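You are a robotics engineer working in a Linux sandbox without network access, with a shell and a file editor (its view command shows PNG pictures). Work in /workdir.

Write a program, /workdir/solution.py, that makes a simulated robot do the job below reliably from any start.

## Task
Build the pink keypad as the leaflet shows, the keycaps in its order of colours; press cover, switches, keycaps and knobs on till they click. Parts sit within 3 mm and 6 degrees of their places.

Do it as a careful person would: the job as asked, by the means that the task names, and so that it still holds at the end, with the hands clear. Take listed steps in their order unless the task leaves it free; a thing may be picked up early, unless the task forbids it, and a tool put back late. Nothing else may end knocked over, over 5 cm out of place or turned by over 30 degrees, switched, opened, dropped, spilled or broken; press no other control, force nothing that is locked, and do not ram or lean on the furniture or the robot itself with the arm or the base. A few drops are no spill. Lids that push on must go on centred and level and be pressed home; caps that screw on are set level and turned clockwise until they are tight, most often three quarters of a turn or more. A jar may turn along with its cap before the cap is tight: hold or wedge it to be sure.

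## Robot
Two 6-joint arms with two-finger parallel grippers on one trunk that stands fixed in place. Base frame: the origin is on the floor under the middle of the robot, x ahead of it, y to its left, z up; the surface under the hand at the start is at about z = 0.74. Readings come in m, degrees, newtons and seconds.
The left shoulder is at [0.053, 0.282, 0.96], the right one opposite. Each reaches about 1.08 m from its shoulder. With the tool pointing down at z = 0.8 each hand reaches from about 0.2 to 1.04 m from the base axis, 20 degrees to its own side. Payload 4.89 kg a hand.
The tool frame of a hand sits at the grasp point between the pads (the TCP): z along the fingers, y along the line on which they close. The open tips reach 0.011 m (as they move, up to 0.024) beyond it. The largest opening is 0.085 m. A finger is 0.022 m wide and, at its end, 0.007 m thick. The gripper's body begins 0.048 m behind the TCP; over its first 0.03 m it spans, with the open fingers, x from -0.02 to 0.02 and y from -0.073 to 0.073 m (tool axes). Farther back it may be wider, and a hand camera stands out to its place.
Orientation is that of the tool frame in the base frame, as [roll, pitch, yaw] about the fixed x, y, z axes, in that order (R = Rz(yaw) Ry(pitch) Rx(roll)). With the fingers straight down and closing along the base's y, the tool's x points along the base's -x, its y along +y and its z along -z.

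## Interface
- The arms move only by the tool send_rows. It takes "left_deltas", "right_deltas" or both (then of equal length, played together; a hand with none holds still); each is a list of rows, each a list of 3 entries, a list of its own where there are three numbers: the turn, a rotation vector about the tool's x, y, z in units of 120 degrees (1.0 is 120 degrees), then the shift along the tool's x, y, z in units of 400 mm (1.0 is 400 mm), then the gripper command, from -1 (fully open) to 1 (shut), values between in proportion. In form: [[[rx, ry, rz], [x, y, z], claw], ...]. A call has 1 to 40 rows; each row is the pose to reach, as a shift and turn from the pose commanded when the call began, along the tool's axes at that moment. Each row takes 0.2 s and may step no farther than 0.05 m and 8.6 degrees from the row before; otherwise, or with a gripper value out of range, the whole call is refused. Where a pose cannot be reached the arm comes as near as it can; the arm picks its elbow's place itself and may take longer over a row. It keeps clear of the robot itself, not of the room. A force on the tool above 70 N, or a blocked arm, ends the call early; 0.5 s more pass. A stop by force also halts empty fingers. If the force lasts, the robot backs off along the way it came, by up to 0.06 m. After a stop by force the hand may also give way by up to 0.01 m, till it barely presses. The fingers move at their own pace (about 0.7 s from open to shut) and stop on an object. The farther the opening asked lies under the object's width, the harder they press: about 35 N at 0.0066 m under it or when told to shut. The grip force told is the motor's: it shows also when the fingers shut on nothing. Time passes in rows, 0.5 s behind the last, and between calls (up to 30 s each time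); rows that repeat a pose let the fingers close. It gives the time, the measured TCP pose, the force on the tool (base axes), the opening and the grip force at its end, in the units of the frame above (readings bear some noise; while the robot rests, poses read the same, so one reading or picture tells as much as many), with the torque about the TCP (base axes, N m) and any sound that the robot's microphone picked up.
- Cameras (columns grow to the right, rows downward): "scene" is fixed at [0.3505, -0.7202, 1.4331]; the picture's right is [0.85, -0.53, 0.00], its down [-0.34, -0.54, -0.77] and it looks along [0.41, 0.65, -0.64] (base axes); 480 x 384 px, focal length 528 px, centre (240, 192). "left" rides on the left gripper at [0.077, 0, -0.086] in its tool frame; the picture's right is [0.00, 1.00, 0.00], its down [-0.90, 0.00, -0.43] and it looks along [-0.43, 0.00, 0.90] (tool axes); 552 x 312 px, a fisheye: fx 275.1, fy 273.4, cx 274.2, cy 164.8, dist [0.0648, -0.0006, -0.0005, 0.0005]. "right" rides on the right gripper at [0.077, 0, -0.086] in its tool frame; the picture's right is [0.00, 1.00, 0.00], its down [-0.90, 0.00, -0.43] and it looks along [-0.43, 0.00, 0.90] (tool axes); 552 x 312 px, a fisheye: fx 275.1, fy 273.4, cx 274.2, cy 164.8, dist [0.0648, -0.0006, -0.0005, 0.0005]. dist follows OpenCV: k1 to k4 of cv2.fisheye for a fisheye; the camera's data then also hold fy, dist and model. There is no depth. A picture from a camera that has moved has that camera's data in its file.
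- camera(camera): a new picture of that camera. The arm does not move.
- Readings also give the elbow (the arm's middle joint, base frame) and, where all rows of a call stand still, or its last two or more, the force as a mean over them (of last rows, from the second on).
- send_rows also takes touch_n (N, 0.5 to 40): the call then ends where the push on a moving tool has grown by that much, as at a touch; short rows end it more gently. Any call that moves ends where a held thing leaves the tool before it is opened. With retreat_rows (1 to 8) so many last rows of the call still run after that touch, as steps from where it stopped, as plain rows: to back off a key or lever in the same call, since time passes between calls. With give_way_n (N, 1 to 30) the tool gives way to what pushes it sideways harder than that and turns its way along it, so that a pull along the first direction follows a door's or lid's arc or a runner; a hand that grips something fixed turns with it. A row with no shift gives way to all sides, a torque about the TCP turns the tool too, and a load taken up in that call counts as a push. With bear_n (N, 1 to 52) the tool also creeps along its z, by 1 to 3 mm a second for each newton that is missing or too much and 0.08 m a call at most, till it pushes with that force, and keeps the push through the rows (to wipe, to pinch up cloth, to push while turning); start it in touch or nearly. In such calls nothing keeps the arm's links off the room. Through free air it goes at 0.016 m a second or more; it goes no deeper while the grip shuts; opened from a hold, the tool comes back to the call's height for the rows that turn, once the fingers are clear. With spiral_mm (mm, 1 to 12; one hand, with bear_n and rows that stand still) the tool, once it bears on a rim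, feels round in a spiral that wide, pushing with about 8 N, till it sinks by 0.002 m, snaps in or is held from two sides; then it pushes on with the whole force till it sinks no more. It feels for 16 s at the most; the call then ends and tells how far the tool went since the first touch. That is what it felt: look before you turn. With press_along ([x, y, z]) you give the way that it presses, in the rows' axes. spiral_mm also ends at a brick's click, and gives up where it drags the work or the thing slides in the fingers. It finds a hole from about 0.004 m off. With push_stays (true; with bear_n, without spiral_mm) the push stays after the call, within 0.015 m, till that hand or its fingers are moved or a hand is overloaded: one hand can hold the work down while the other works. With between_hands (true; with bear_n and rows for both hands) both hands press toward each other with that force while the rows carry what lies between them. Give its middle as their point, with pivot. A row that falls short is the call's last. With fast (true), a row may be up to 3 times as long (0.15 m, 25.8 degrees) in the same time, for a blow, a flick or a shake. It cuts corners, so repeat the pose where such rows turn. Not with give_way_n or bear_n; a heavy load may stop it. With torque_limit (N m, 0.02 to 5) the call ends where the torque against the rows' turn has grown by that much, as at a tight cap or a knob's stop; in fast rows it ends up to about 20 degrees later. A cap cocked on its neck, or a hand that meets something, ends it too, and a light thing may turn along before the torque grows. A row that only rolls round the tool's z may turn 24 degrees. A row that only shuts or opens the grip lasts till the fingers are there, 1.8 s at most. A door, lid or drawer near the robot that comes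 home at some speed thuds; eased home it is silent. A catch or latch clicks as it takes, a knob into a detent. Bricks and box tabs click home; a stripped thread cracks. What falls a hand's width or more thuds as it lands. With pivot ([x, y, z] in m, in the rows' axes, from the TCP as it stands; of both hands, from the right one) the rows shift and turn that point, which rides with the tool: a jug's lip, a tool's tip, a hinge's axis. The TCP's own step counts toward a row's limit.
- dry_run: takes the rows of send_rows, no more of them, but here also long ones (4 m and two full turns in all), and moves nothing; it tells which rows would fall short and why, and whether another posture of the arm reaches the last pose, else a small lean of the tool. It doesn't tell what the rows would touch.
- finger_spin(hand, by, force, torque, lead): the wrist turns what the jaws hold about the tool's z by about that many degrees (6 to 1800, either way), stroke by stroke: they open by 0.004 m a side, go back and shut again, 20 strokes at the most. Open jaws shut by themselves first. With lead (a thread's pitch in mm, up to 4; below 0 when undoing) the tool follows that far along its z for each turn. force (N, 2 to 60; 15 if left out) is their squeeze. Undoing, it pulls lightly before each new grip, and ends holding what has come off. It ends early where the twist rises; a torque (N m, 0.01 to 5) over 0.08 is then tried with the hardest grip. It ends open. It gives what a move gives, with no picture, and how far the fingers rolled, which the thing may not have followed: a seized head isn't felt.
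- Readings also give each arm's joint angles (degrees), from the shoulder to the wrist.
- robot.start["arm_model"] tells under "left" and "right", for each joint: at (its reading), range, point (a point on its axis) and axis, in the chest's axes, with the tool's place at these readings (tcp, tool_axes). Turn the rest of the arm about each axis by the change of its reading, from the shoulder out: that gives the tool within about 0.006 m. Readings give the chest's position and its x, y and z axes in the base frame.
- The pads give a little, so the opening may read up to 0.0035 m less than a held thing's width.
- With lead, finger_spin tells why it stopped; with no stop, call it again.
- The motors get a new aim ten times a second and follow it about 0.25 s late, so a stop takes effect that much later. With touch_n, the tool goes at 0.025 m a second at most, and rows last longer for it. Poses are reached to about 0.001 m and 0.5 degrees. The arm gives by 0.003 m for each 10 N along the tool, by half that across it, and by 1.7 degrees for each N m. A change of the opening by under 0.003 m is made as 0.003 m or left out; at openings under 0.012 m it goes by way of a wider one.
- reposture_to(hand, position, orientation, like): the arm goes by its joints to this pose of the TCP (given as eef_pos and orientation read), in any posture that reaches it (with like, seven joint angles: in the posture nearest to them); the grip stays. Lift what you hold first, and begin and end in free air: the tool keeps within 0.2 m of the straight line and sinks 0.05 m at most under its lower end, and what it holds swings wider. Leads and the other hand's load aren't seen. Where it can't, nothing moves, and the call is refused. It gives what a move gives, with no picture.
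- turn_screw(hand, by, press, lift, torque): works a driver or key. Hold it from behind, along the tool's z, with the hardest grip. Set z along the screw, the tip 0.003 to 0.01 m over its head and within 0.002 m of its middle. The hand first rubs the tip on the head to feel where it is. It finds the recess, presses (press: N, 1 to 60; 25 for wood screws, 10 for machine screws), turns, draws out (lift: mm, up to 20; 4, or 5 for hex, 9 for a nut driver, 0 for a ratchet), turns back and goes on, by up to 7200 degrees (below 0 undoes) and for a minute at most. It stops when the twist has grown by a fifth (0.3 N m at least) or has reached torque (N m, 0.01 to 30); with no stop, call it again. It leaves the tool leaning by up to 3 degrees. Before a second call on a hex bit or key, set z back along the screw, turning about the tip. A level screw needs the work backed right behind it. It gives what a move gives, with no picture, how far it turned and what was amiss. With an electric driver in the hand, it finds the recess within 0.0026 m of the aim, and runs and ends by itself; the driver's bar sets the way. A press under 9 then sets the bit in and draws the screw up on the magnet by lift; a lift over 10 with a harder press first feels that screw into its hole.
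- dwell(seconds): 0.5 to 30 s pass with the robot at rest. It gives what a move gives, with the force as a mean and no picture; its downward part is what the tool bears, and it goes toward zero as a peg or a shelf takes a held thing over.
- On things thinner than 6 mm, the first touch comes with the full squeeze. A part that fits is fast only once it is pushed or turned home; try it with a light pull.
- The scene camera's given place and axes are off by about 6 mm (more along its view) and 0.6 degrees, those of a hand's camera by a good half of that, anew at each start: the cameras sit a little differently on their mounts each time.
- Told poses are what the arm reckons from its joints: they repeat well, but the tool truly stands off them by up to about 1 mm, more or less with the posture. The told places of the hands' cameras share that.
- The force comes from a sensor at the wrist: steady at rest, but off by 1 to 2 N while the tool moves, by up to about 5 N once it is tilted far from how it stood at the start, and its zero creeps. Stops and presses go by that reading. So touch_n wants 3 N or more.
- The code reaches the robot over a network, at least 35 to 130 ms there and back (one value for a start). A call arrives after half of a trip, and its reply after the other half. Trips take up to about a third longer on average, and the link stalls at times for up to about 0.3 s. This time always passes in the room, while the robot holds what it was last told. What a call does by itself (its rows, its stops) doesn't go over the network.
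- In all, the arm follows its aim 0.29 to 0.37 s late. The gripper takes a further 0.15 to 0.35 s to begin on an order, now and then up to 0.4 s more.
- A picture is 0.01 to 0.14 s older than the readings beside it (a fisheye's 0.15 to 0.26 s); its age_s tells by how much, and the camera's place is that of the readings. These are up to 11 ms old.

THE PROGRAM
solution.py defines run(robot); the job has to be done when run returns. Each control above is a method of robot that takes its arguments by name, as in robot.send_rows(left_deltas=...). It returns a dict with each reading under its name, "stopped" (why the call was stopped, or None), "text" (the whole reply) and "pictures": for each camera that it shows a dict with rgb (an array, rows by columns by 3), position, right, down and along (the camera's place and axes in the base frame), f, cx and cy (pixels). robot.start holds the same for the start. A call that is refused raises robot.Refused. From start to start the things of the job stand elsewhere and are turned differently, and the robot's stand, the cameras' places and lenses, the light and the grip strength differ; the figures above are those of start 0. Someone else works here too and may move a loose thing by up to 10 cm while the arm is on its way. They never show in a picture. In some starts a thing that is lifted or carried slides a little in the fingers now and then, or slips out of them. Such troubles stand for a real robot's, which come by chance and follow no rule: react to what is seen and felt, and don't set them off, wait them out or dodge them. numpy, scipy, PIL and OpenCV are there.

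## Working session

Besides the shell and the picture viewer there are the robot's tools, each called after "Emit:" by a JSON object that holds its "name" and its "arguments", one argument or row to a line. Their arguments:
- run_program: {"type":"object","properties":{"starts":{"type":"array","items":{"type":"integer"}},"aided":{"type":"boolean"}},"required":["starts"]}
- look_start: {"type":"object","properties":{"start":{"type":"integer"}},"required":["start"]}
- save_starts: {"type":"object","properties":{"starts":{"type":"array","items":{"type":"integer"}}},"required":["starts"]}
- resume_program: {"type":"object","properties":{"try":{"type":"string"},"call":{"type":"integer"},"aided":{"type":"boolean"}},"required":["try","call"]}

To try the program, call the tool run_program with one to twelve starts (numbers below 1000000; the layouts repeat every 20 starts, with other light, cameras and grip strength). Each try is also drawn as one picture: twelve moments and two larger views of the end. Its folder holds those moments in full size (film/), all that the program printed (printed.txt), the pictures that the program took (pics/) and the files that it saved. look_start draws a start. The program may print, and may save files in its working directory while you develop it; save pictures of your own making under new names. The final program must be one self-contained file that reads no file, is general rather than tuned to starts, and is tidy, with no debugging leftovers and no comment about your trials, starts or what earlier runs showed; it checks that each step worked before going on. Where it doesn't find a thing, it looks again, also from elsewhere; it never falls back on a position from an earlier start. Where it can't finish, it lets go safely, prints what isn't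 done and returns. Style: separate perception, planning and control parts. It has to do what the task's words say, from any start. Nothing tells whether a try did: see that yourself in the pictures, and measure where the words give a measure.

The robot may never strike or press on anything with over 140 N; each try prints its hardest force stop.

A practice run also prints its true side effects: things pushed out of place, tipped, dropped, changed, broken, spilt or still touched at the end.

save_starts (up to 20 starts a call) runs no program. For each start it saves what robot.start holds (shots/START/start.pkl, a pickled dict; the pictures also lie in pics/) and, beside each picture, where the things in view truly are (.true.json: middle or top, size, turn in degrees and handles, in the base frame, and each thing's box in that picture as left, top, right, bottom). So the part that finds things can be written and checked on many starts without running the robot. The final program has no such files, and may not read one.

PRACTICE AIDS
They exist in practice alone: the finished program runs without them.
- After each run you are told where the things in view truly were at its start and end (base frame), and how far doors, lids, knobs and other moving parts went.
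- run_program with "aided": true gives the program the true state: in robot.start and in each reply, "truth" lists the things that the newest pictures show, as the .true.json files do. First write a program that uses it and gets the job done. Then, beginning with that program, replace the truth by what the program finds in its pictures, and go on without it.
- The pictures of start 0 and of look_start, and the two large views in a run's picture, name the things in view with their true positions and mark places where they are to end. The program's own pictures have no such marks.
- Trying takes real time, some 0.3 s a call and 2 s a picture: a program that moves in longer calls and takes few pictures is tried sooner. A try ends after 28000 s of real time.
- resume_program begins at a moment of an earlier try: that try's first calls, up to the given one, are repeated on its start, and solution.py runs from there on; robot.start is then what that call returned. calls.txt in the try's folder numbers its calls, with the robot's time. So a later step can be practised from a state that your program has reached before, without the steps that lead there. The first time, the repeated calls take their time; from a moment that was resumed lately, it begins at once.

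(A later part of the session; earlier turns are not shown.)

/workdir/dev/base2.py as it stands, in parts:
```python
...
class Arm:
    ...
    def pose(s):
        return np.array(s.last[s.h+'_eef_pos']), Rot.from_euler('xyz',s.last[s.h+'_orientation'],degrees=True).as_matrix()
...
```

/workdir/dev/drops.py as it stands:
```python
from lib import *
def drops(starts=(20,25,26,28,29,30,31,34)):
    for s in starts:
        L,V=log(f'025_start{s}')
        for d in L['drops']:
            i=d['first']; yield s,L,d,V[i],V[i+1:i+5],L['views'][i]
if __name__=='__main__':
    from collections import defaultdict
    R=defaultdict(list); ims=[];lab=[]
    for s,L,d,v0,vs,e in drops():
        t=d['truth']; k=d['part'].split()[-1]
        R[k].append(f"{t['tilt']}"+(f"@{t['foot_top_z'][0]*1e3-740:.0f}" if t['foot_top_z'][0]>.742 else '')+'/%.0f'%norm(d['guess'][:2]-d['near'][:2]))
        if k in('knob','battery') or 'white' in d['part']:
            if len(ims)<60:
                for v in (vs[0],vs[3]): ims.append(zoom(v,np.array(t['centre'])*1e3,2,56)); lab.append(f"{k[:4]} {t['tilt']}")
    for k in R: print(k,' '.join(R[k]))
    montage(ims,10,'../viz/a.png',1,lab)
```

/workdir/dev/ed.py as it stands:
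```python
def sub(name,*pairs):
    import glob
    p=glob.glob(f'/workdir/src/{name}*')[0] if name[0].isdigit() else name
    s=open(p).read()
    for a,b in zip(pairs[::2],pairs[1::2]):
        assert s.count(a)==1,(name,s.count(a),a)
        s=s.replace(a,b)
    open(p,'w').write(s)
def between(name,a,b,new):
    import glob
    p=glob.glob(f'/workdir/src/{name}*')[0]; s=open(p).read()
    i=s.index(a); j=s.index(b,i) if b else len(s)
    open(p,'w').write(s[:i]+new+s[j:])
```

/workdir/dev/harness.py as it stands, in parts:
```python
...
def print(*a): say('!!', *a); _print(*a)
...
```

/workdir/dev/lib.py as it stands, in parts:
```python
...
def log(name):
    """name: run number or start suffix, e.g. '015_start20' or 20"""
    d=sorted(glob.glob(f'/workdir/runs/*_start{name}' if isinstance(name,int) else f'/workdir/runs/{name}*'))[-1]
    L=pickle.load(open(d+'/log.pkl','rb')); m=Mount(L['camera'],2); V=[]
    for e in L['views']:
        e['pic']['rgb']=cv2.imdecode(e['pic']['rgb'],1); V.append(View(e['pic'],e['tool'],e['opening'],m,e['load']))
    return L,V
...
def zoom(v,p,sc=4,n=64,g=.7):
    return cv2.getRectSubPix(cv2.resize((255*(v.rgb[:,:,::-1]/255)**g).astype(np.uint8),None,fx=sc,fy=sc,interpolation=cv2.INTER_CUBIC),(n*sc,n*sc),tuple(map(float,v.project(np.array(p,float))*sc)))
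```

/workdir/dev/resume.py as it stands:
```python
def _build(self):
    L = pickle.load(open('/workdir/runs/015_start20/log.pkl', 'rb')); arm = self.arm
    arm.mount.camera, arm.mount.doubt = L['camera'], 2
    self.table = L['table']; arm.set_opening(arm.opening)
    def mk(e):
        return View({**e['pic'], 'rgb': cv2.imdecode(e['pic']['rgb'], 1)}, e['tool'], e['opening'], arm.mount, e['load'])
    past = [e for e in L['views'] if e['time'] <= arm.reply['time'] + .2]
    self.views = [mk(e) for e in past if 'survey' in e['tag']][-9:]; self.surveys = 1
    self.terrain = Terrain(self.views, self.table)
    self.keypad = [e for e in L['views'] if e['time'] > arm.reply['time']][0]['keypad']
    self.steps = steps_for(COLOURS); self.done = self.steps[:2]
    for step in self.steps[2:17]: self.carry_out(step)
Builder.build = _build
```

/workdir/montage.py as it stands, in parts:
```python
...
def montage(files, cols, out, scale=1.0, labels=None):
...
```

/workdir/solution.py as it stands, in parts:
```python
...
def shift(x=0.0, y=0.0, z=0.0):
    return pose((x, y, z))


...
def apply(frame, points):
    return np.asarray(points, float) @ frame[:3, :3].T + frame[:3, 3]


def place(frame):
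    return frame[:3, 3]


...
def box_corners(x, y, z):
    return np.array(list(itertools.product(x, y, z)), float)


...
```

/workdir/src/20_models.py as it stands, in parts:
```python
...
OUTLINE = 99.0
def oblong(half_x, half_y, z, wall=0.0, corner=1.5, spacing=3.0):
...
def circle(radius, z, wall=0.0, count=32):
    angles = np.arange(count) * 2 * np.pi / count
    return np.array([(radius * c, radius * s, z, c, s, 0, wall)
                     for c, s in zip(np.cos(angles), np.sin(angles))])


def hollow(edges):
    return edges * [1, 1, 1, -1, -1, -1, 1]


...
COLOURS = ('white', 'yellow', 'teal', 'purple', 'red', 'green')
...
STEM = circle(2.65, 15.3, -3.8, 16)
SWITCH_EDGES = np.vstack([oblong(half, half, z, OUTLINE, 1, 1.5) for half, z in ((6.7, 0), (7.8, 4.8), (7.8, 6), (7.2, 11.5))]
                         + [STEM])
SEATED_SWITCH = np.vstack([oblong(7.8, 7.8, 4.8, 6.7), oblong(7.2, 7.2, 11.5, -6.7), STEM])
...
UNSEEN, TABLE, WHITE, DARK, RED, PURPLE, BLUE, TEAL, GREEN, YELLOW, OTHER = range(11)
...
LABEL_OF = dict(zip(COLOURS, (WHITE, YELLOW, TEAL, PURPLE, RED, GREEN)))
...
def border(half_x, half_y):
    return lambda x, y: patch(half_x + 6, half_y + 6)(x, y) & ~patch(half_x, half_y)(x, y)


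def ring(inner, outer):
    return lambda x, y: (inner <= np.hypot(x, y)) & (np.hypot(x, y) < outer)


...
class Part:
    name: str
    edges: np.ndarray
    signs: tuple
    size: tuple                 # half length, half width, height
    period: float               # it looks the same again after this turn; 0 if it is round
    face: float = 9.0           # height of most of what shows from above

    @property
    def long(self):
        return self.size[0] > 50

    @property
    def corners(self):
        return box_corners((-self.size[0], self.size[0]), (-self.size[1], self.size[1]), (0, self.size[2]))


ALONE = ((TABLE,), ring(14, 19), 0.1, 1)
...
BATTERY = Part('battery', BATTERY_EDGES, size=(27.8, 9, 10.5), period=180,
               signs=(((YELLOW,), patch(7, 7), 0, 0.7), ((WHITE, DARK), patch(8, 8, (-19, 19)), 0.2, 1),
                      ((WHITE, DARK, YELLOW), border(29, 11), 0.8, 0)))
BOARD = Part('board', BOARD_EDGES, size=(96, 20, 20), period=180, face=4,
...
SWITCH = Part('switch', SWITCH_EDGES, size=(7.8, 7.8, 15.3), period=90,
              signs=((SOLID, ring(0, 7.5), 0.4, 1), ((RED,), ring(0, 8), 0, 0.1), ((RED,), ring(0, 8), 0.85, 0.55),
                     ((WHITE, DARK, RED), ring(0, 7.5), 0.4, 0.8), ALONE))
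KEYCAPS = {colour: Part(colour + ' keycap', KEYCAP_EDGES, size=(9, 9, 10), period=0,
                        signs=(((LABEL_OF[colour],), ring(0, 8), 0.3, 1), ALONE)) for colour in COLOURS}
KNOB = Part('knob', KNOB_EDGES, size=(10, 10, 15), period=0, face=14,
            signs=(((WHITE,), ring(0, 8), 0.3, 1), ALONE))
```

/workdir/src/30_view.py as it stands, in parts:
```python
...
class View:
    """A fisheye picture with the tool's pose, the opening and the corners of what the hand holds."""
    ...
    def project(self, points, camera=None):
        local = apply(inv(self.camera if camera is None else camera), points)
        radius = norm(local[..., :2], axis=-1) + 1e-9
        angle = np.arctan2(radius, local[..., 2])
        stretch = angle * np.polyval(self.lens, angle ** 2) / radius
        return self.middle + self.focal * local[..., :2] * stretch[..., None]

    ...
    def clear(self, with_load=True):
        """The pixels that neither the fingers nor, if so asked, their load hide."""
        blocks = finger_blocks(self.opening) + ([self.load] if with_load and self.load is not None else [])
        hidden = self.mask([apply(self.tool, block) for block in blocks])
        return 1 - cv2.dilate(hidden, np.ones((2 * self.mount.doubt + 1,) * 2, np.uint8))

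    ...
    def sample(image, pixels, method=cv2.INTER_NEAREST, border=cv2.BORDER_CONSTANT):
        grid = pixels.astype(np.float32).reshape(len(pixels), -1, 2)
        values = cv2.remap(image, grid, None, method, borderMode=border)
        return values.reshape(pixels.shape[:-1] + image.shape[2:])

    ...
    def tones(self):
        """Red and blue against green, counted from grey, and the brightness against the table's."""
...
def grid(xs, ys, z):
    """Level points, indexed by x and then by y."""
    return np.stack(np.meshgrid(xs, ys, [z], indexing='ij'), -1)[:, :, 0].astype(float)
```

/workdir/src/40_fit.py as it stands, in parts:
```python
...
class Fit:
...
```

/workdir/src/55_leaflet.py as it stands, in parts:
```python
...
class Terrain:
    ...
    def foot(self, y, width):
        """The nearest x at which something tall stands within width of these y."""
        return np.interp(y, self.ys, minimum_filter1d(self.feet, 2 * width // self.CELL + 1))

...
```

View /workdir/viz/a.png

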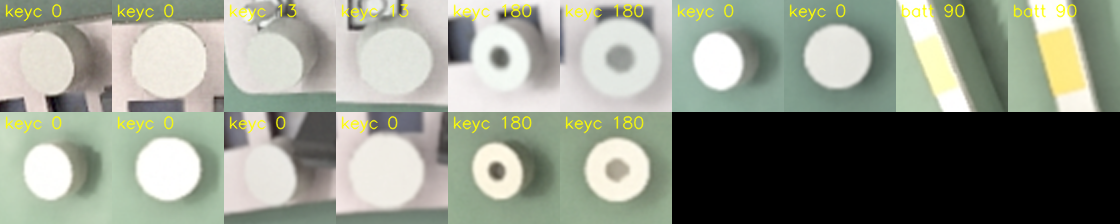

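```bash
cd /workdir/dev; cat > ../src/52_fallen.py <<'E'


# ---------------------------------------------------------------------------------------------
# Perception: small parts that have fallen and may lie any way up
# ---------------------------------------------------------------------------------------------

BEARINGS = circle(1, 0, count=16)[:, :2]


class Clues:
    """What one view says about each pixel: its colour, whether that is the part's, and whether
    it looks like the part's mark, which is the switch's red stem or the dark hole in a foot."""

    def __init__(self, view, part):
        def share(labels):
            return cv2.GaussianBlur(np.isin(view.labels, labels).astype(np.float32), (0, 0), 1)

        self.view, self.part = view, part
        light = view.tones[..., 2]
        hole = (cv2.morphologyEx(light, cv2.MORPH_BLACKHAT, np.ones((13, 13), np.uint8)) / 0.25).clip(0, 1)
        self.mark = share(RED) if part is SWITCH else cv2.GaussianBlur(hole, (0, 0), 1)
        self.image = np.dstack([np.log(view.smooth + 25), share(part.labels) * view.clear()])

    def outline(self, frames):
        """Points on the outline of the part at each of these poses, their weights and the outline's middle."""
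        pixels = self.view.project(np.einsum('nij,mj->nmi', frames[:, :3, :3], self.part.hull) + frames[:, None, :3, 3])
        corners = np.take_along_axis(pixels, (pixels @ BEARINGS.T).argmax(1)[..., None], 1)
        sides = np.roll(corners, -1, 1) - corners
        points = np.hstack([corners + share * sides for share in (0.17, 0.5, 0.83)])
        weights = np.tile(norm(sides, axis=2), 3)
        return points, weights / weights.sum(1, keepdims=True), corners.mean(1, keepdims=True)

    def score(self, frames, gap):
        """How well each pose's outline parts the part's colour, gap inside it, from something else gap outside."""
        points, weights, middle = self.outline(frames)
        core, inside, outside = (View.sample(self.image, middle + scale * (points - middle), cv2.INTER_LINEAR)
                                 for scale in (0.5, 1 - gap, 1 + gap))
        contrast = norm((inside - outside)[..., :3], axis=2)
        edge = contrast / (contrast + 0.15) * (0.4 + 0.6 * inside[..., 3]) * (1 - 0.4 * outside[..., 3])
        score = (edge * weights).sum(1) * (0.3 + 0.7 * (core[..., 3] * weights).sum(1))
        if self.part.mark:
            height, facing, steepest = self.part.mark
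            mark = frames[:, :3, 3] + height * frames[:, :3, 2]
            sight = place(self.view.camera) - mark
            shown = facing * (sight * frames[:, :3, 2]).sum(1) / norm(sight, axis=1) > steepest
            score *= 1 + 0.4 * shown * (View.sample(self.mark, self.view.project(mark), cv2.INTER_LINEAR) - 0.35)
        return score


def resting(part, states):
    """Poses for rows of: x and y of the part's middle, the height of its lowest point, yaw, tilt and spin."""
    rotations = Rotation.from_euler('ZXZ', states[:, 3:], degrees=True).as_matrix()
    frames = np.tile(np.eye(4), (len(states), 1, 1))
    frames[:, :3, :3] = rotations
    frames[:, :2, 3] = states[:, :2] - rotations[:, :2, 2] * part.size[2] / 2
    frames[:, 2, 3] = states[:, 2] - (rotations[:, 2] @ part.hull.T).min(1)
    return frames


def fit_fallen(views, part, spots, loose=False):
    """The best pose of a part that rests near one of these points, in one of its usual ways or, if loose, anyhow."""
    clues = [Clues(view, part) for view in views]
    random = np.random.default_rng(0)
    count = max(6000, 12 * len(spots))
    states = np.column_stack([spots[np.arange(count) % len(spots)], random.uniform(0, 360, count),
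                              random.choice(part.rests, count), np.zeros(count)])
    scatter = np.array([3, 3, 3 * loose, 25, 20 * loose, 20 * loose])
    for gap, share, kept in ((0.3, 1, 300), (0.25, 0.6, 150), (0.2, 0.4, 100), (0.15, 0.25, 50), (0.12, 0.12, 30), (0.12, 0, 1)):
        scores = np.concatenate([np.mean([clue.score(frames, gap) for clue in clues], axis=0)
                                 for frames in np.array_split(resting(part, states), len(states) // 2000 + 1)])
        best = states[np.argsort(-scores)[:kept]]
        children = best.repeat(10, 0) + random.normal(size=(10 * kept, 6)) * scatter * share
        children[::5, 4] = random.choice(part.rests, 2 * kept)
        states = np.vstack([best, children])
    return Fit(resting(part, best)[0], scores.max())
E
cat > y3.py <<'E'
from ed import *
sub('20','''    face: float = 9.0           # height of most of what shows from above
''','''    face: float = 9.0           # height of most of what shows from above
    hull: np.ndarray = None     # for small parts: the corners of the body,
    labels: tuple = ()          # its colours,
    rests: tuple = ()           # the tilts about its x at which it can come to rest,
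    mark: tuple = ()            # and its mark: height, the way it faces, the least cosine at which it shows
''','''((WHITE, DARK, YELLOW), border(29, 11), 0.8, 0)))''','''((WHITE, DARK, YELLOW), border(29, 11), 0.8, 0)),
               hull=box_corners((-27.8, 27.8), (-9, 9), (0, 10.5)), labels=(WHITE, DARK, YELLOW), rests=(0, 90))''',
'''ring(0, 7.5), 0.4, 0.8), ALONE))''','''ring(0, 7.5), 0.4, 0.8), ALONE),
              hull=np.vstack([box_corners((-half, half), (-half, half), (z,)) for half, z in SWITCH_STEPS]),
              labels=(DARK,), rests=(0, 76, 99, 136, 180), mark=(14.2, 1, -0.3))''',
'''SWITCH_EDGES = np.vstack([oblong(half, half, z, OUTLINE, 1, 1.5) for half, z in ((6.7, 0), (7.8, 4.8), (7.8, 6), (7.2, 11.5))]
                         + [STEM])''','''SWITCH_STEPS = ((6.7, 0), (7.8, 4.8), (7.8, 6), (7.2, 11.5))
SWITCH_EDGES = np.vstack([oblong(half, half, z, OUTLINE, 1, 1.5) for half, z in SWITCH_STEPS] + [STEM])''',
'''ring(0, 8), 0.3, 1), ALONE)) for colour in COLOURS}''','''ring(0, 8), 0.3, 1), ALONE),
                        hull=drum(9, 10), labels=(LABEL_OF[colour],), rests=(0, 90, 180), mark=(0, -1, 0.3))
           for colour in COLOURS}''','''signs=(((WHITE,), ring(0, 8), 0.3, 1), ALONE))''','''signs=(((WHITE,), ring(0, 8), 0.3, 1), ALONE),
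            hull=drum(9.8, 15), labels=(WHITE, DARK), rests=(0, 90, 180), mark=(0, -1, 0.3))''',
'def hollow(','''def drum(radius, height):
    return np.vstack([circle(radius, z, count=16)[:, :3] for z in (0, height)])


def hollow(''')
sub('../src/52_fallen.py','''    frames[:, 2, 3] = states[:, 2] - (rotations[:, 2] @ part.hull.T).min(1)''','''    frames[:, 2, 3] = states[:, 2] - (rotations[:, 2] @ np.vstack([part.hull, apply(shift(z=part.size[2]), drum(2.6, 0))]).T).min(1)''')
E
python3 y3.py; cat > y4.py <<'E'
from drops import *
import time
PARTS={p.name:p for p in [SWITCH,BATTERY,KNOB,*KEYCAPS.values()]}
ims=[];lab=[];t0=time.time();n=0
for s,L,d,v0,vs,e in drops():
    t=d['truth']; p=PARTS[d['part']]; on=t['foot_top_z'][0]>.745; c=np.array(t['centre'])*1e3
    if s==30 and c[2]<700: continue
    g=d['guess']; spots=grid(g[0]+np.arange(-18,19,3),g[1]+np.arange(-18,19,3),L['table']+22.8*on).reshape(-1,3)
    f=fit_fallen(vs,p,spots,on); m=apply(f.pose,(0,0,p.size[2]/2)); tilt=np.degrees(np.arccos(f.pose[2,2].clip(-1,1))); n+=1
    bad=norm(m-c)>2 or abs(tilt-t['tilt'])>12
    print(f"{'BAD ' if bad else ''}{s} {p.name[:3]}{'^' if on else ''} {t['tilt']}>{tilt:.0f} q{f.quality:.2f} e{norm(m-c):.1f}",end=' | ')
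    if bad:
        for v in vs:
            z=zoom(v,c,2,56); px=(Clues(v,p).outline(f.pose[None])[0][0]-v.project(c))*2+56
            for u in px: cv2.circle(z,tuple(u.round().astype(int)),1,(0,0,255),-1)
            ims.append(z); lab.append(f'{s} {t["tilt"]}>{tilt:.0f}')
print('\n',(time.time()-t0)/n)
montage(ims[:48],8,'../viz/a.png',1,lab[:48])
E
rm -f ../viz/a.png; python3 y4.py
```

```text
20 swi^ 0>11 q0.71 e1.9 | 20 swi^ 0>10 q0.73 e1.7 | BAD 20 whi^ 0>40 q0.49 e6.1 | 20 tea 90>90 q0.60 e0.9 | 20 red 90>90 q0.53 e1.7 | 20 pur 180>180 q0.83 e0.8 | 20 gre 180>180 q0.86 e0.7 | 20 yel 90>90 q0.77 e0.1 | 25 swi^ 90>89 q0.78 e1.8 | BAD 25 swi^ 102>82 q0.72 e17.0 | BAD 25 whi^ 13>40 q0.41 e3.1 | 25 tea 0>0 q0.67 e1.1 | 26 swi 99>99 q0.48 e0.8 | 26 swi 0>0 q0.41 e1.0 | 26 whi^ 180>179 q0.50 e1.9 | 26 tea 91>90 q0.48 e1.3 | 26 red^ 0>10 q0.70 e0.9 | 26 pur 180>180 q0.80 e1.3 | 26 gre 180>180 q0.78 e1.1 | 26 yel 0>0 q0.74 e1.2 | 28 swi 75>76 q0.54 e1.3 | 28 whi 0>0 q0.69 e1.2 | BAD 28 swi 136>99 q0.49 e2.0 | 28 yel 0>0 q0.75 e1.0 | 28 tea 180>180 q0.83 e0.9 | BAD 28 swi 47>0 q0.51 e1.7 | 28 pur 0>0 q0.68 e1.3 | 28 red 0>0 q0.75 e1.0 | BAD 28 swi 136>136 q0.51 e2.2 | 28 gre 180>180 q0.80 e1.4 | 28 swi 180>180 q0.54 e1.0 | 29 swi 99>99 q0.34 e1.1 | 30 bat 90>90 q0.51 e1.0 | 30 swi 75>76 q0.48 e0.9 | 30 whi 0>0 q0.65 e0.5 | 30 swi 99>99 q0.53 e1.5 | 30 yel 0>0 q0.74 e0.8 | 30 tea 180>180 q0.84 e0.6 | 30 swi 0>0 q0.45 e0.7 | 30 pur 180>180 q0.79 e1.0 | 30 red 180>180 q0.88 e1.1 | 30 gre 0>0 q0.65 e0.5 | 30 swi 99>99 q0.53 e1.4 | 30 swi 0>0 q0.49 e0.5 | BAD 31 swi^ 133>149 q0.71 e1.3 | BAD 31 swi^ 136>158 q0.71 e2.0 | BAD 31 whi^ 0>39 q0.51 e3.2 | 31 tea 90>90 q0.68 e1.6 | 31 red 90>90 q0.69 e0.7 | 31 pur 0>0 q0.65 e0.8 | 34 swi 0>0 q0.49 e0.7 | 34 swi^ 0>6 q0.62 e1.5 | 34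 whi 180>180 q0.78 e0.7 | 34 tea 90>90 q0.67 e0.8 | 34 red^ 0>5 q0.73 e0.7 | 34 pur 0>0 q0.69 e0.9 | 34 gre 0>0 q0.65 e0.9 | 
 0.7622666317119933
```

View /workdir/viz/a.png

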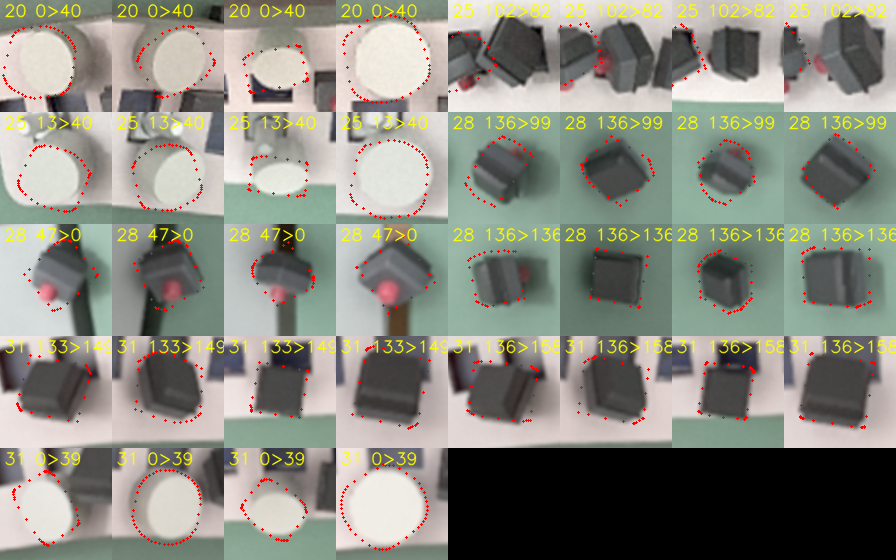

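```bash
cd /workdir; ls; wc -l src/*.py; cat build.sh resume.sh show.sh; cat src/00_head.py src/10_geometry.py src/20_models.py
```

```text
build.sh
dev
last.sh
montage.py
pics
resume.sh
runs
shots
shots.sh
show.sh
solution.py
src
start0
trace.txt
v.py
viz
   20 src/00_head.py
   59 src/10_geometry.py
  139 src/20_models.py
  109 src/30_view.py
  105 src/40_fit.py
  175 src/50_find.py
   75 src/52_fallen.py
   89 src/55_leaflet.py
  202 src/60_plan.py
  114 src/70_arm.py
  352 src/80_job.py
 1439 total
#!/bin/bash
# build.sh [dev] [extra.py]
cd /workdir; cat src/*.py > solution.py
if [ "$1" = dev ]; then python3 - <<P
h=open('dev/harness.py').read().replace('#SPIES',open('dev/spies.py').read()+(open('$2').read() if '$2' else ''))
open('solution.py','a').write(h)
P
fi
python3 -c "import solution" && wc -l solution.py
# resume.sh RUN FIRST LAST [extra]
cd /workdir; sed "s/RUN/$1/; s/FIRST/$2/g; s/LAST/$3/g" dev/resume_t.py > dev/resume.py; [ -n "$4" ] && cat $4 >> dev/resume.py; ./build.sh dev dev/resume.py
# show.sh run-glob [grep pattern]
for d in /workdir/runs/$1*; do echo "## $(basename $d)"; grep -E "${2:-.}" $d/trace.txt | cut -c1-${W:-170}; done
"""Builds the pink keypad: battery, board, cover, six switches, six keycaps and two knobs.

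The right hand's camera surveys the table, reads the order of colours off the leaflet and measures
each part and its seat by fitting edge models. Each part is then picked, checked in the fingers,
lowered till it touches and, where it clicks, pressed till the click is heard.
"""
import itertools
from collections import Counter
from contextlib import suppress
from dataclasses import dataclass, field, replace
from functools import cache, cached_property

import cv2
import numpy as np
from numpy.linalg import inv, norm
from scipy.ndimage import minimum_filter1d
from scipy.optimize import least_squares
from scipy.spatial.transform import Rotation


# ---------------------------------------------------------------------------------------------
# Geometry: millimetres and degrees throughout; a pose is a 4 x 4 matrix
# ---------------------------------------------------------------------------------------------

def pose(position=(0, 0, 0), rotation=np.eye(3)):
    matrix = np.eye(4)
    matrix[:3, :3], matrix[:3, 3] = rotation, position
    return matrix


def shift(x=0.0, y=0.0, z=0.0):
    return pose((x, y, z))


def turn(x=0.0, y=0.0, z=0.0):
    """The pose turned by this rotation vector."""
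    return pose(rotation=Rotation.from_rotvec([x, y, z], degrees=True).as_matrix())


def twist(step):
    return shift(*step[:3]) @ turn(*step[3:])


def flat(x, y, z, yaw):
    return shift(x, y, z) @ turn(z=yaw)


def apply(frame, points):
    return np.asarray(points, float) @ frame[:3, :3].T + frame[:3, 3]


def place(frame):
    return frame[:3, 3]


def rotation_vector(frame):
    return Rotation.from_matrix(frame[:3, :3]).as_rotvec(degrees=True)


def yaw_of(frame):
    return np.degrees(np.arctan2(frame[1, 0], frame[0, 0]))


def tilt_of(frame):
    return np.degrees(np.arccos(min(1.0, abs(frame[2, 2]))))


def wrap(angle, period=360.0):
    return (angle + period / 2) % period - period / 2


def apart(a, b):
    """Level distance between two poses."""
    return np.hypot(*(a[:2, 3] - b[:2, 3]))


def box_corners(x, y, z):
    return np.array(list(itertools.product(x, y, z)), float)


# ---------------------------------------------------------------------------------------------
# The kit: each part's frame lies in the middle of its foot, with x along its length
# ---------------------------------------------------------------------------------------------
# An edge model has a row for each sample: the point, the level direction out of the material,
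# and the height of the wall that hangs from the edge (below 0) or stands on it (above 0).
# Samples with the wall OUTLINE count only where they lie on the model's outline.
OUTLINE = 99.0


def oblong(half_x, half_y, z, wall=0.0, corner=1.5, spacing=3.0):
    rows = []
    for sign in (-1, 1):
        for x in np.linspace(-1, 1, max(3, int(2 * half_x / spacing))) * (half_x - corner):
            rows.append((x, sign * half_y, z, 0, sign, 0, wall))
        for y in np.linspace(-1, 1, max(3, int(2 * half_y / spacing))) * (half_y - corner):
            rows.append((sign * half_x, y, z, sign, 0, 0, wall))
    return np.array(rows, float)


def circle(radius, z, wall=0.0, count=32):
    angles = np.arange(count) * 2 * np.pi / count
    return np.array([(radius * c, radius * s, z, c, s, 0, wall)
                     for c, s in zip(np.cos(angles), np.sin(angles))])


def drum(radius, height):
    return np.vstack([circle(radius, z, count=16)[:, :3] for z in (0, height)])


def hollow(edges):
    return edges * [1, 1, 1, -1, -1, -1, 1]


def moved(edges, frame):
    return np.column_stack([apply(frame, edges[:, :3]), edges[:, 3:6] @ frame[:3, :3].T, edges[:, 6]])


KEY_PLACES = (-55, -33, -11, 11, 33, 55)
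KNOB_PLACES = (-83, 83)
COLOURS = ('white', 'yellow', 'teal', 'purple', 'red', 'green')
TAB = np.array([(x, y, 7) for x in range(-83, -67, 3) for y in (-28.5, -29.5)])
SOCKET = np.array([(x, y, 3) for x in range(-4, 5, 2) for y in (15, 18)])

CASE_SHELL = np.vstack([oblong(104, 26, 11.8, -9.6, 8, 5), oblong(104, 26, 2.2, 9.6, 8, 5)])
CASE_INSIDE = np.vstack(
    [hollow(oblong(98.8, 21, 13.7, -8.9, 6, 5)), hollow(oblong(98.8, 21, 4.8, 8.9, 6, 5))]
    + [moved(circle(3.45, 16.2, count=12), shift(x, y)) for x in (-66, 66) for y in (-13, 13)])
BATTERY_EDGES = np.vstack([oblong(27.8, 9, 10.5, -10.5, 2, 2), oblong(27.8, 9, 0, 10.5, 2, 2)]
                          + [[(x, y, 10.5, 1, 0, 0, 0)] for x in (-8.65, 8.65) for y in range(-7, 8, 2)])
BOARD_EDGES = np.vstack(
    [oblong(96, 20, 1.5, -1.5, 4, 4), moved(oblong(6, 3.5, 0, -2.2), shift(0, 16.5, 3.7))]
    + [moved(oblong(6, 6, 6.7, -5.2), shift(x)) for x in KNOB_PLACES]
    + [moved(circle(1.87, 1.5, count=8), shift(x, 13)) for x in (-66, 66)])
COVER_RIM = oblong(104, 26, 11, -11, 8, 4)
KEY_HOLE = hollow(oblong(6.9, 6.9, 11, -1.5, 2, 2.5))
KNOB_HOLE = hollow(oblong(6.7, 6.7, 11, -1.5, 2, 2.5))
COVER_EDGES = np.vstack([COVER_RIM] + [moved(KEY_HOLE, shift(x)) for x in KEY_PLACES]
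                        + [moved(KNOB_HOLE, shift(x)) for x in KNOB_PLACES])
STEM = circle(2.65, 15.3, -3.8, 16)
SWITCH_STEPS = ((6.7, 0), (7.8, 4.8), (7.8, 6), (7.2, 11.5))
SWITCH_EDGES = np.vstack([oblong(half, half, z, OUTLINE, 1, 1.5) for half, z in SWITCH_STEPS] + [STEM])
SEATED_SWITCH = np.vstack([oblong(7.8, 7.8, 4.8, 6.7), oblong(7.2, 7.2, 11.5, -6.7), STEM])
KEYCAP_EDGES = np.vstack([circle(9, 10, -10, 40), circle(9, 0, 10, 40)])
KNOB_EDGES = circle(9.4, 15, count=40)


# A part's signs tell it in a chart of colour labels. Each names some labels, a patch of the part's
# frame, and the shares of that patch with these labels that speak against it and for it.
UNSEEN, TABLE, WHITE, DARK, RED, PURPLE, BLUE, TEAL, GREEN, YELLOW, OTHER = range(11)
SOLID = tuple(range(WHITE, OTHER + 1))
PALE = (WHITE, RED)
LABEL_OF = dict(zip(COLOURS, (WHITE, YELLOW, TEAL, PURPLE, RED, GREEN)))


def patch(half_x, half_y, at=(0,)):
    return lambda x, y: np.any([(abs(x - middle) < half_x) & (abs(y) < half_y) for middle in at], axis=0)


def border(half_x, half_y):
    return lambda x, y: patch(half_x + 6, half_y + 6)(x, y) & ~patch(half_x, half_y)(x, y)


def ring(inner, outer):
    return lambda x, y: (inner <= np.hypot(x, y)) & (np.hypot(x, y) < outer)


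@dataclass(frozen=True, eq=False)
class Part:
    name: str
    edges: np.ndarray
    signs: tuple
    size: tuple                 # half length, half width, height
    period: float               # it looks the same again after this turn; 0 if it is round
    face: float = 9.0           # height of most of what shows from above
    hull: np.ndarray = None     # for small parts: the corners of the body,
    labels: tuple = ()          # its colours,
    rests: tuple = ()           # the tilts about its x at which it can come to rest,
    mark: tuple = ()            # and its mark: height, the way it faces, the least cosine at which it shows

    @property
    def long(self):
        return self.size[0] > 50

    @property
    def corners(self):
        return box_corners((-self.size[0], self.size[0]), (-self.size[1], self.size[1]), (0, self.size[2]))


ALONE = ((TABLE,), ring(14, 19), 0.1, 1)
HOLES = patch(4.5, 4.5, KEY_PLACES + KNOB_PLACES)

CASE = Part('case', np.vstack([CASE_SHELL, CASE_INSIDE]), size=(104, 26, 14), period=180,
            signs=((PALE, patch(102, 24), 0.4, 1), ((RED,), patch(102, 24), 0, 0.5), (PALE, HOLES, 0.4, 0.9),
                   (PALE, border(105, 28), 0.8, 0)))
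FILLED_CASE_SIGNS = ((SOLID, patch(102, 24), 0.6, 1), (PALE, border(97, 19), 0.2, 0.7), (SOLID, border(108, 34), 0.8, 0))
BATTERY = Part('battery', BATTERY_EDGES, size=(27.8, 9, 10.5), period=180,
               signs=(((YELLOW,), patch(7, 7), 0, 0.7), ((WHITE, DARK), patch(8, 8, (-19, 19)), 0.2, 1),
                      ((WHITE, DARK, YELLOW), border(29, 11), 0.8, 0)),
               hull=box_corners((-27.8, 27.8), (-9, 9), (0, 10.5)), labels=(WHITE, DARK, YELLOW), rests=(0, 90))
BOARD = Part('board', BOARD_EDGES, size=(96, 20, 20), period=180, face=4,
             signs=(((BLUE,), patch(95, 19), 0.1, 0.8), (SOLID, patch(95, 19), 0.5, 1),
                    ((BLUE,), border(98, 22), 0.5, 0)))
COVER = Part('cover', COVER_EDGES, size=(104, 26, 11), period=180,
             signs=((PALE, patch(102, 24), 0.2, 0.85), ((WHITE,), patch(102, 24), 0, 0.3), (PALE, HOLES, 0.9, 0),
                    (PALE, border(105, 28), 0.8, 0)))
SWITCH = Part('switch', SWITCH_EDGES, size=(7.8, 7.8, 15.3), period=90,
              signs=((SOLID, ring(0, 7.5), 0.4, 1), ((RED,), ring(0, 8), 0, 0.1), ((RED,), ring(0, 8), 0.85, 0.55),
                     ((WHITE, DARK, RED), ring(0, 7.5), 0.4, 0.8), ALONE),
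              hull=np.vstack([box_corners((-half, half), (-half, half), (z,)) for half, z in SWITCH_STEPS]),
              labels=(DARK,), rests=(0, 76, 99, 136, 180), mark=(14.2, 1, -0.3))
KEYCAPS = {colour: Part(colour + ' keycap', KEYCAP_EDGES, size=(9, 9, 10), period=0,
                        signs=(((LABEL_OF[colour],), ring(0, 8), 0.3, 1), ALONE),
                        hull=drum(9, 10), labels=(LABEL_OF[colour],), rests=(0, 90, 180), mark=(0, -1, 0.3))
           for colour in COLOURS}
KNOB = Part('knob', KNOB_EDGES, size=(10, 10, 15), period=0, face=14,
            signs=(((WHITE,), ring(0, 8), 0.3, 1), ALONE),
            hull=drum(9.8, 15), labels=(WHITE, DARK), rests=(0, 90, 180), mark=(0, -1, 0.3))
```

```bash
cd /workdir; cat src/30_view.py src/40_fit.py
```

```text
# ---------------------------------------------------------------------------------------------
# Perception: pictures
# ---------------------------------------------------------------------------------------------

CAMERA_DRAWN = shift(76.8, 0, -85.8) @ turn(y=-25.46) @ turn(z=90)

HUES = ((-25, RED), (35, PURPLE), (85, BLUE), (150, TEAL), (200, GREEN), (257, YELLOW), (297, OTHER))
GREY_FROM_TABLE = np.array([0.22, 0.12])


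def fingertip(opening):
    """How far the fingertips reach beyond the TCP at this opening."""
    return np.sqrt(57 ** 2 - (opening / 2 - 6) ** 2) - 32.8


def finger_blocks(opening):
    """Corners of the blocks that make up the fingers, in the tool frame."""
    inner, tip = opening / 2, fingertip(opening) - 2.4
    blocks = [box_corners((-11, 11), (inner, inner + 7), (tip - 40, tip)),
              box_corners((-7, 7), (inner + 6, inner + 13), (tip - 45, tip - 8)),
              np.vstack([box_corners((-18, 18), (inner, inner + 17), (tip - 38,)),
                         box_corners((-15, 15), (inner + 37,), (tip - 50,)),
                         box_corners((-18, 18), (inner, inner + 45), (tip - 75,))])]
    return blocks + [block * [1, -1, 1] for block in blocks]


@dataclass
class Mount:
    """Where a hand's camera sits on its tool, and how many pixels off that may be."""
    camera: np.ndarray = field(default_factory=CAMERA_DRAWN.copy)
    doubt: int = 16


class View:
    """A fisheye picture with the tool's pose, the opening and the corners of what the hand holds."""

    def __init__(self, picture, tool, opening, mount, load=None):
        self.rgb, self.tool, self.opening, self.mount, self.load = picture['rgb'], tool, opening, mount, load
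        self.focal = np.array([picture['f'], picture['fy']])
        self.middle = np.array([picture['cx'], picture['cy']])
        self.lens = np.r_[np.asarray(picture['dist'])[::-1], 1]

    @property
    def camera(self):
        return self.tool @ self.mount.camera

    def project(self, points, camera=None):
        local = apply(inv(self.camera if camera is None else camera), points)
        radius = norm(local[..., :2], axis=-1) + 1e-9
        angle = np.arctan2(radius, local[..., 2])
        stretch = angle * np.polyval(self.lens, angle ** 2) / radius
        return self.middle + self.focal * local[..., :2] * stretch[..., None]

    def mask(self, blocks):
        """The pixels that these convex blocks cover."""
        mask = np.zeros(self.rgb.shape[:2], np.uint8)
        for block in blocks:
            cv2.fillConvexPoly(mask, cv2.convexHull(self.project(block).round().astype(np.int32)), 1)
        return mask

    def clear(self, with_load=True):
        """The pixels that neither the fingers nor, if so asked, their load hide."""
        blocks = finger_blocks(self.opening) + ([self.load] if with_load and self.load is not None else [])
        hidden = self.mask([apply(self.tool, block) for block in blocks])
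        return 1 - cv2.dilate(hidden, np.ones((2 * self.mount.doubt + 1,) * 2, np.uint8))

    @staticmethod
    def sample(image, pixels, method=cv2.INTER_NEAREST, border=cv2.BORDER_CONSTANT):
        grid = pixels.astype(np.float32).reshape(len(pixels), -1, 2)
        values = cv2.remap(image, grid, None, method, borderMode=border)
        return values.reshape(pixels.shape[:-1] + image.shape[2:])

    @cached_property
    def smooth(self):
        return cv2.GaussianBlur(self.rgb.astype(np.float32), (0, 0), 0.6)

    @cached_property
    def tones(self):
        """Red and blue against green, counted from grey, and the brightness against the table's."""
        level = np.log(cv2.GaussianBlur(self.smooth, (0, 0), 0.6) + 8)
        tones = level - level[..., 1:2] * np.float32([1, 0, 1])
        tones = tones[..., [0, 2, 1]]
        some = tones[:200:4, ::4].reshape(-1, 3)
        greenish = some[(some[:, 0] + some[:, 1] < -0.25) & (some[:, 0] < -0.08)]
        table = np.median(greenish if len(greenish) else some, axis=0)
        return (tones - table - np.r_[GREY_FROM_TABLE, 0]).astype(np.float32)

    @cached_property
    def labels(self):
        red, blue, light = np.moveaxis(self.tones, -1, 0)
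        hue = (np.degrees(np.arctan2(blue, red)) - HUES[0][0]) % 360 + HUES[0][0]
        labels = np.array([label for _, label in HUES], np.uint8)[np.digitize(hue, [h for h, _ in HUES]) - 1]
        grey = np.hypot(red, blue) < 0.14
        labels[grey] = np.where(light[grey] > -0.12, WHITE, DARK)
        labels[np.hypot(red + GREY_FROM_TABLE[0], blue + GREY_FROM_TABLE[1]) < 0.115] = TABLE
        return labels

    def chart(self, points, slant=58):
        """The labels at these points; unseen where hidden or more than slant degrees from below the camera."""
        labels = self.sample(self.labels * self.clear(), self.project(points))
        sight = points - place(self.camera)
        return labels * (-sight[..., 2] > norm(sight, axis=-1) * np.cos(np.radians(slant)))


def grid(xs, ys, z):
    """Level points, indexed by x and then by y."""
    return np.stack(np.meshgrid(xs, ys, [z], indexing='ij'), -1)[:, :, 0].astype(float)


# ---------------------------------------------------------------------------------------------
# Perception: fitting edge models
# ---------------------------------------------------------------------------------------------

PROFILE_STEP = 0.25


@dataclass
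class Fit:
    pose: np.ndarray
    quality: float = 0.0
    points: np.ndarray = field(default_factory=lambda: np.zeros((0, 3)))


def visible_edges(view, edges, frame, clear):
    """The samples that show as a clean edge: their points, pixels and normals in the picture."""
    points, outward = apply(frame, edges[:, :3]), edges[:, 3:6] @ frame[:3, :3].T
    wall, up = edges[:, 6], frame[:3, 2]
    pixels = view.project(points)
    along = view.project(points + 0.1 * np.cross(up, outward)) - pixels
    normals = along[:, ::-1] * [1, -1] / (norm(along, axis=1, keepdims=True) + 1e-9)
    band = abs(((view.project(points + wall[:, None] * up) - pixels) * normals).sum(1))
    facing = ((place(view.camera) - points) * outward).sum(1) > 0
    clean = facing & (band > 2.5) | (wall <= 0) & (~facing | (band < 1.0))
    outline = wall == OUTLINE
    if outline.any():
        hull = cv2.convexHull(pixels[outline].astype(np.float32))
        clean[outline] = [cv2.pointPolygonTest(hull, tuple(pixel), True) < 0.1 for pixel in pixels[outline]]
    inside = ((pixels > 3) & (pixels < np.array(clear.shape[::-1]) - 4)).all(1)
    use = clean & inside & (view.sample(clear, pixels) > 0)
    return edges[use, :3], pixels[use], normals[use]


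def edge_profiles(view, pixels, normals, reach):
    """The contrast across each sample, from -reach to reach pixels along its normal."""
    offsets = np.arange(-reach - 0.5, reach + 0.51, PROFILE_STEP)
    lines = pixels[:, None] + offsets[:, None] * normals[:, None]
    aside = normals[:, None, ::-1] * [1, -1]
    colour = sum(view.sample(view.smooth, lines + k * aside, cv2.INTER_CUBIC, cv2.BORDER_REPLICATE)
                 for k in (-1, 0, 1)) / 3
    return norm(colour[:, 4:] - colour[:, :-4], axis=2), colour[:, 2:-2].mean(2)


def measure_edges(views, clears, edges, frame, reach):
    """For all views together: the points, their contrast and brightness profiles, and how far
    each point shifts along its normal for each of the pose's six steps."""
    found = []
    for view, clear in zip(views, clears):
        points, pixels, normals = visible_edges(view, edges, frame, clear)
        if len(points):
            slopes = [((view.project(apply(frame @ twist(step), points)) - pixels) * normals).sum(1) / 0.1
                      for step in 0.1 * np.eye(6)]
            found.append((points, *edge_profiles(view, pixels, normals, reach), np.transpose(slopes)))
    return [np.concatenate(column) for column in zip(*found)]


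def best_step(contrast, brightness, slopes, spread):
    """The step within the spread that lays the most samples on edges, by a narrowing random search."""
    relative = contrast / (brightness + 40)
    evidence = (relative / (relative + 0.08)).astype(np.float32)
    first = np.arange(len(evidence)) * evidence.shape[1]
    random = np.random.default_rng(0)
    steps = random.uniform(-1, 1, (3000, 6)) * spread
    for blur, scatter in ((6, 0.25), (4, 0.12), (3, 0.06), (2, 0.03), (1, 0.0)):
        table = cv2.GaussianBlur(evidence, (0, 1), blur, sigmaY=0.1).ravel()
        index = steps @ slopes.T / PROFILE_STEP + evidence.shape[1] / 2
        scores = table[first + index.clip(0, evidence.shape[1] - 1).astype(int)].sum(1)
        best = steps[np.argsort(-scores)[:40]]
        children = best.repeat(25, 0) + random.normal(size=(1000, 6)) * spread * scatter
        steps = np.vstack([best, children.clip(-spread, spread)])
    return steps[0]


def fit_edges(views, edges, guess, spread, doubt, hiding=(), held=False):
    """Fit a model to the views. Its pose is sought within spread of the guess and then polished,
    with doubt as the guess's standard error; both are three shifts and three turns in the part's
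    frame. Blocks in hiding stand in front of the model."""
    spread, doubt = np.array(spread, float), np.array(doubt, float)
    clears = [view.clear(not held) * (1 - view.mask(hiding)) for view in views]
    step = np.zeros(6)
    for share in (1.0, 0.3):
        probe = measure_edges(views, clears, edges, guess @ twist(step), 1)
        if not probe:
            return Fit(guess)
        reach = int(min(50, (abs(probe[3]) @ spread).max() * share + 3))
        step += best_step(*measure_edges(views, clears, edges, guess @ twist(step), reach)[1:], spread * share)
    for reach in (2.0, 1.5, 1.5):
        found = measure_edges(views, clears, edges, guess @ twist(step), reach)
        if not found or len(found[0]) < 12:
            return Fit(guess)
        points, contrast, brightness, slopes = found
        rows, peak = np.arange(len(points)), contrast[:, 1:-1].argmax(1) + 1
        before, top, after = (contrast[rows, peak + k] for k in (-1, 0, 1))
        offsets = (peak + (0.5 * (before - after) / (before - 2 * top + after - 1e-6)).clip(-1, 1)) * PROFILE_STEP - reach
        strong = (top >= np.maximum(before, after)) & (top > 0.035 * (brightness[rows, peak] + 40))
        change = np.zeros(6)
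        for _ in range(5):
            weights = strong / (0.35 ** 2 + (offsets - slopes @ change) ** 2)
            change = np.linalg.solve(slopes.T * weights @ slopes + np.diag(doubt ** -2.0),
                                     slopes.T * weights @ offsets - step / doubt ** 2)
        step += change
    matched = strong & (abs(offsets - slopes @ change) < 0.8)
    return Fit(guess @ twist(step), matched.mean(), points[matched])
```

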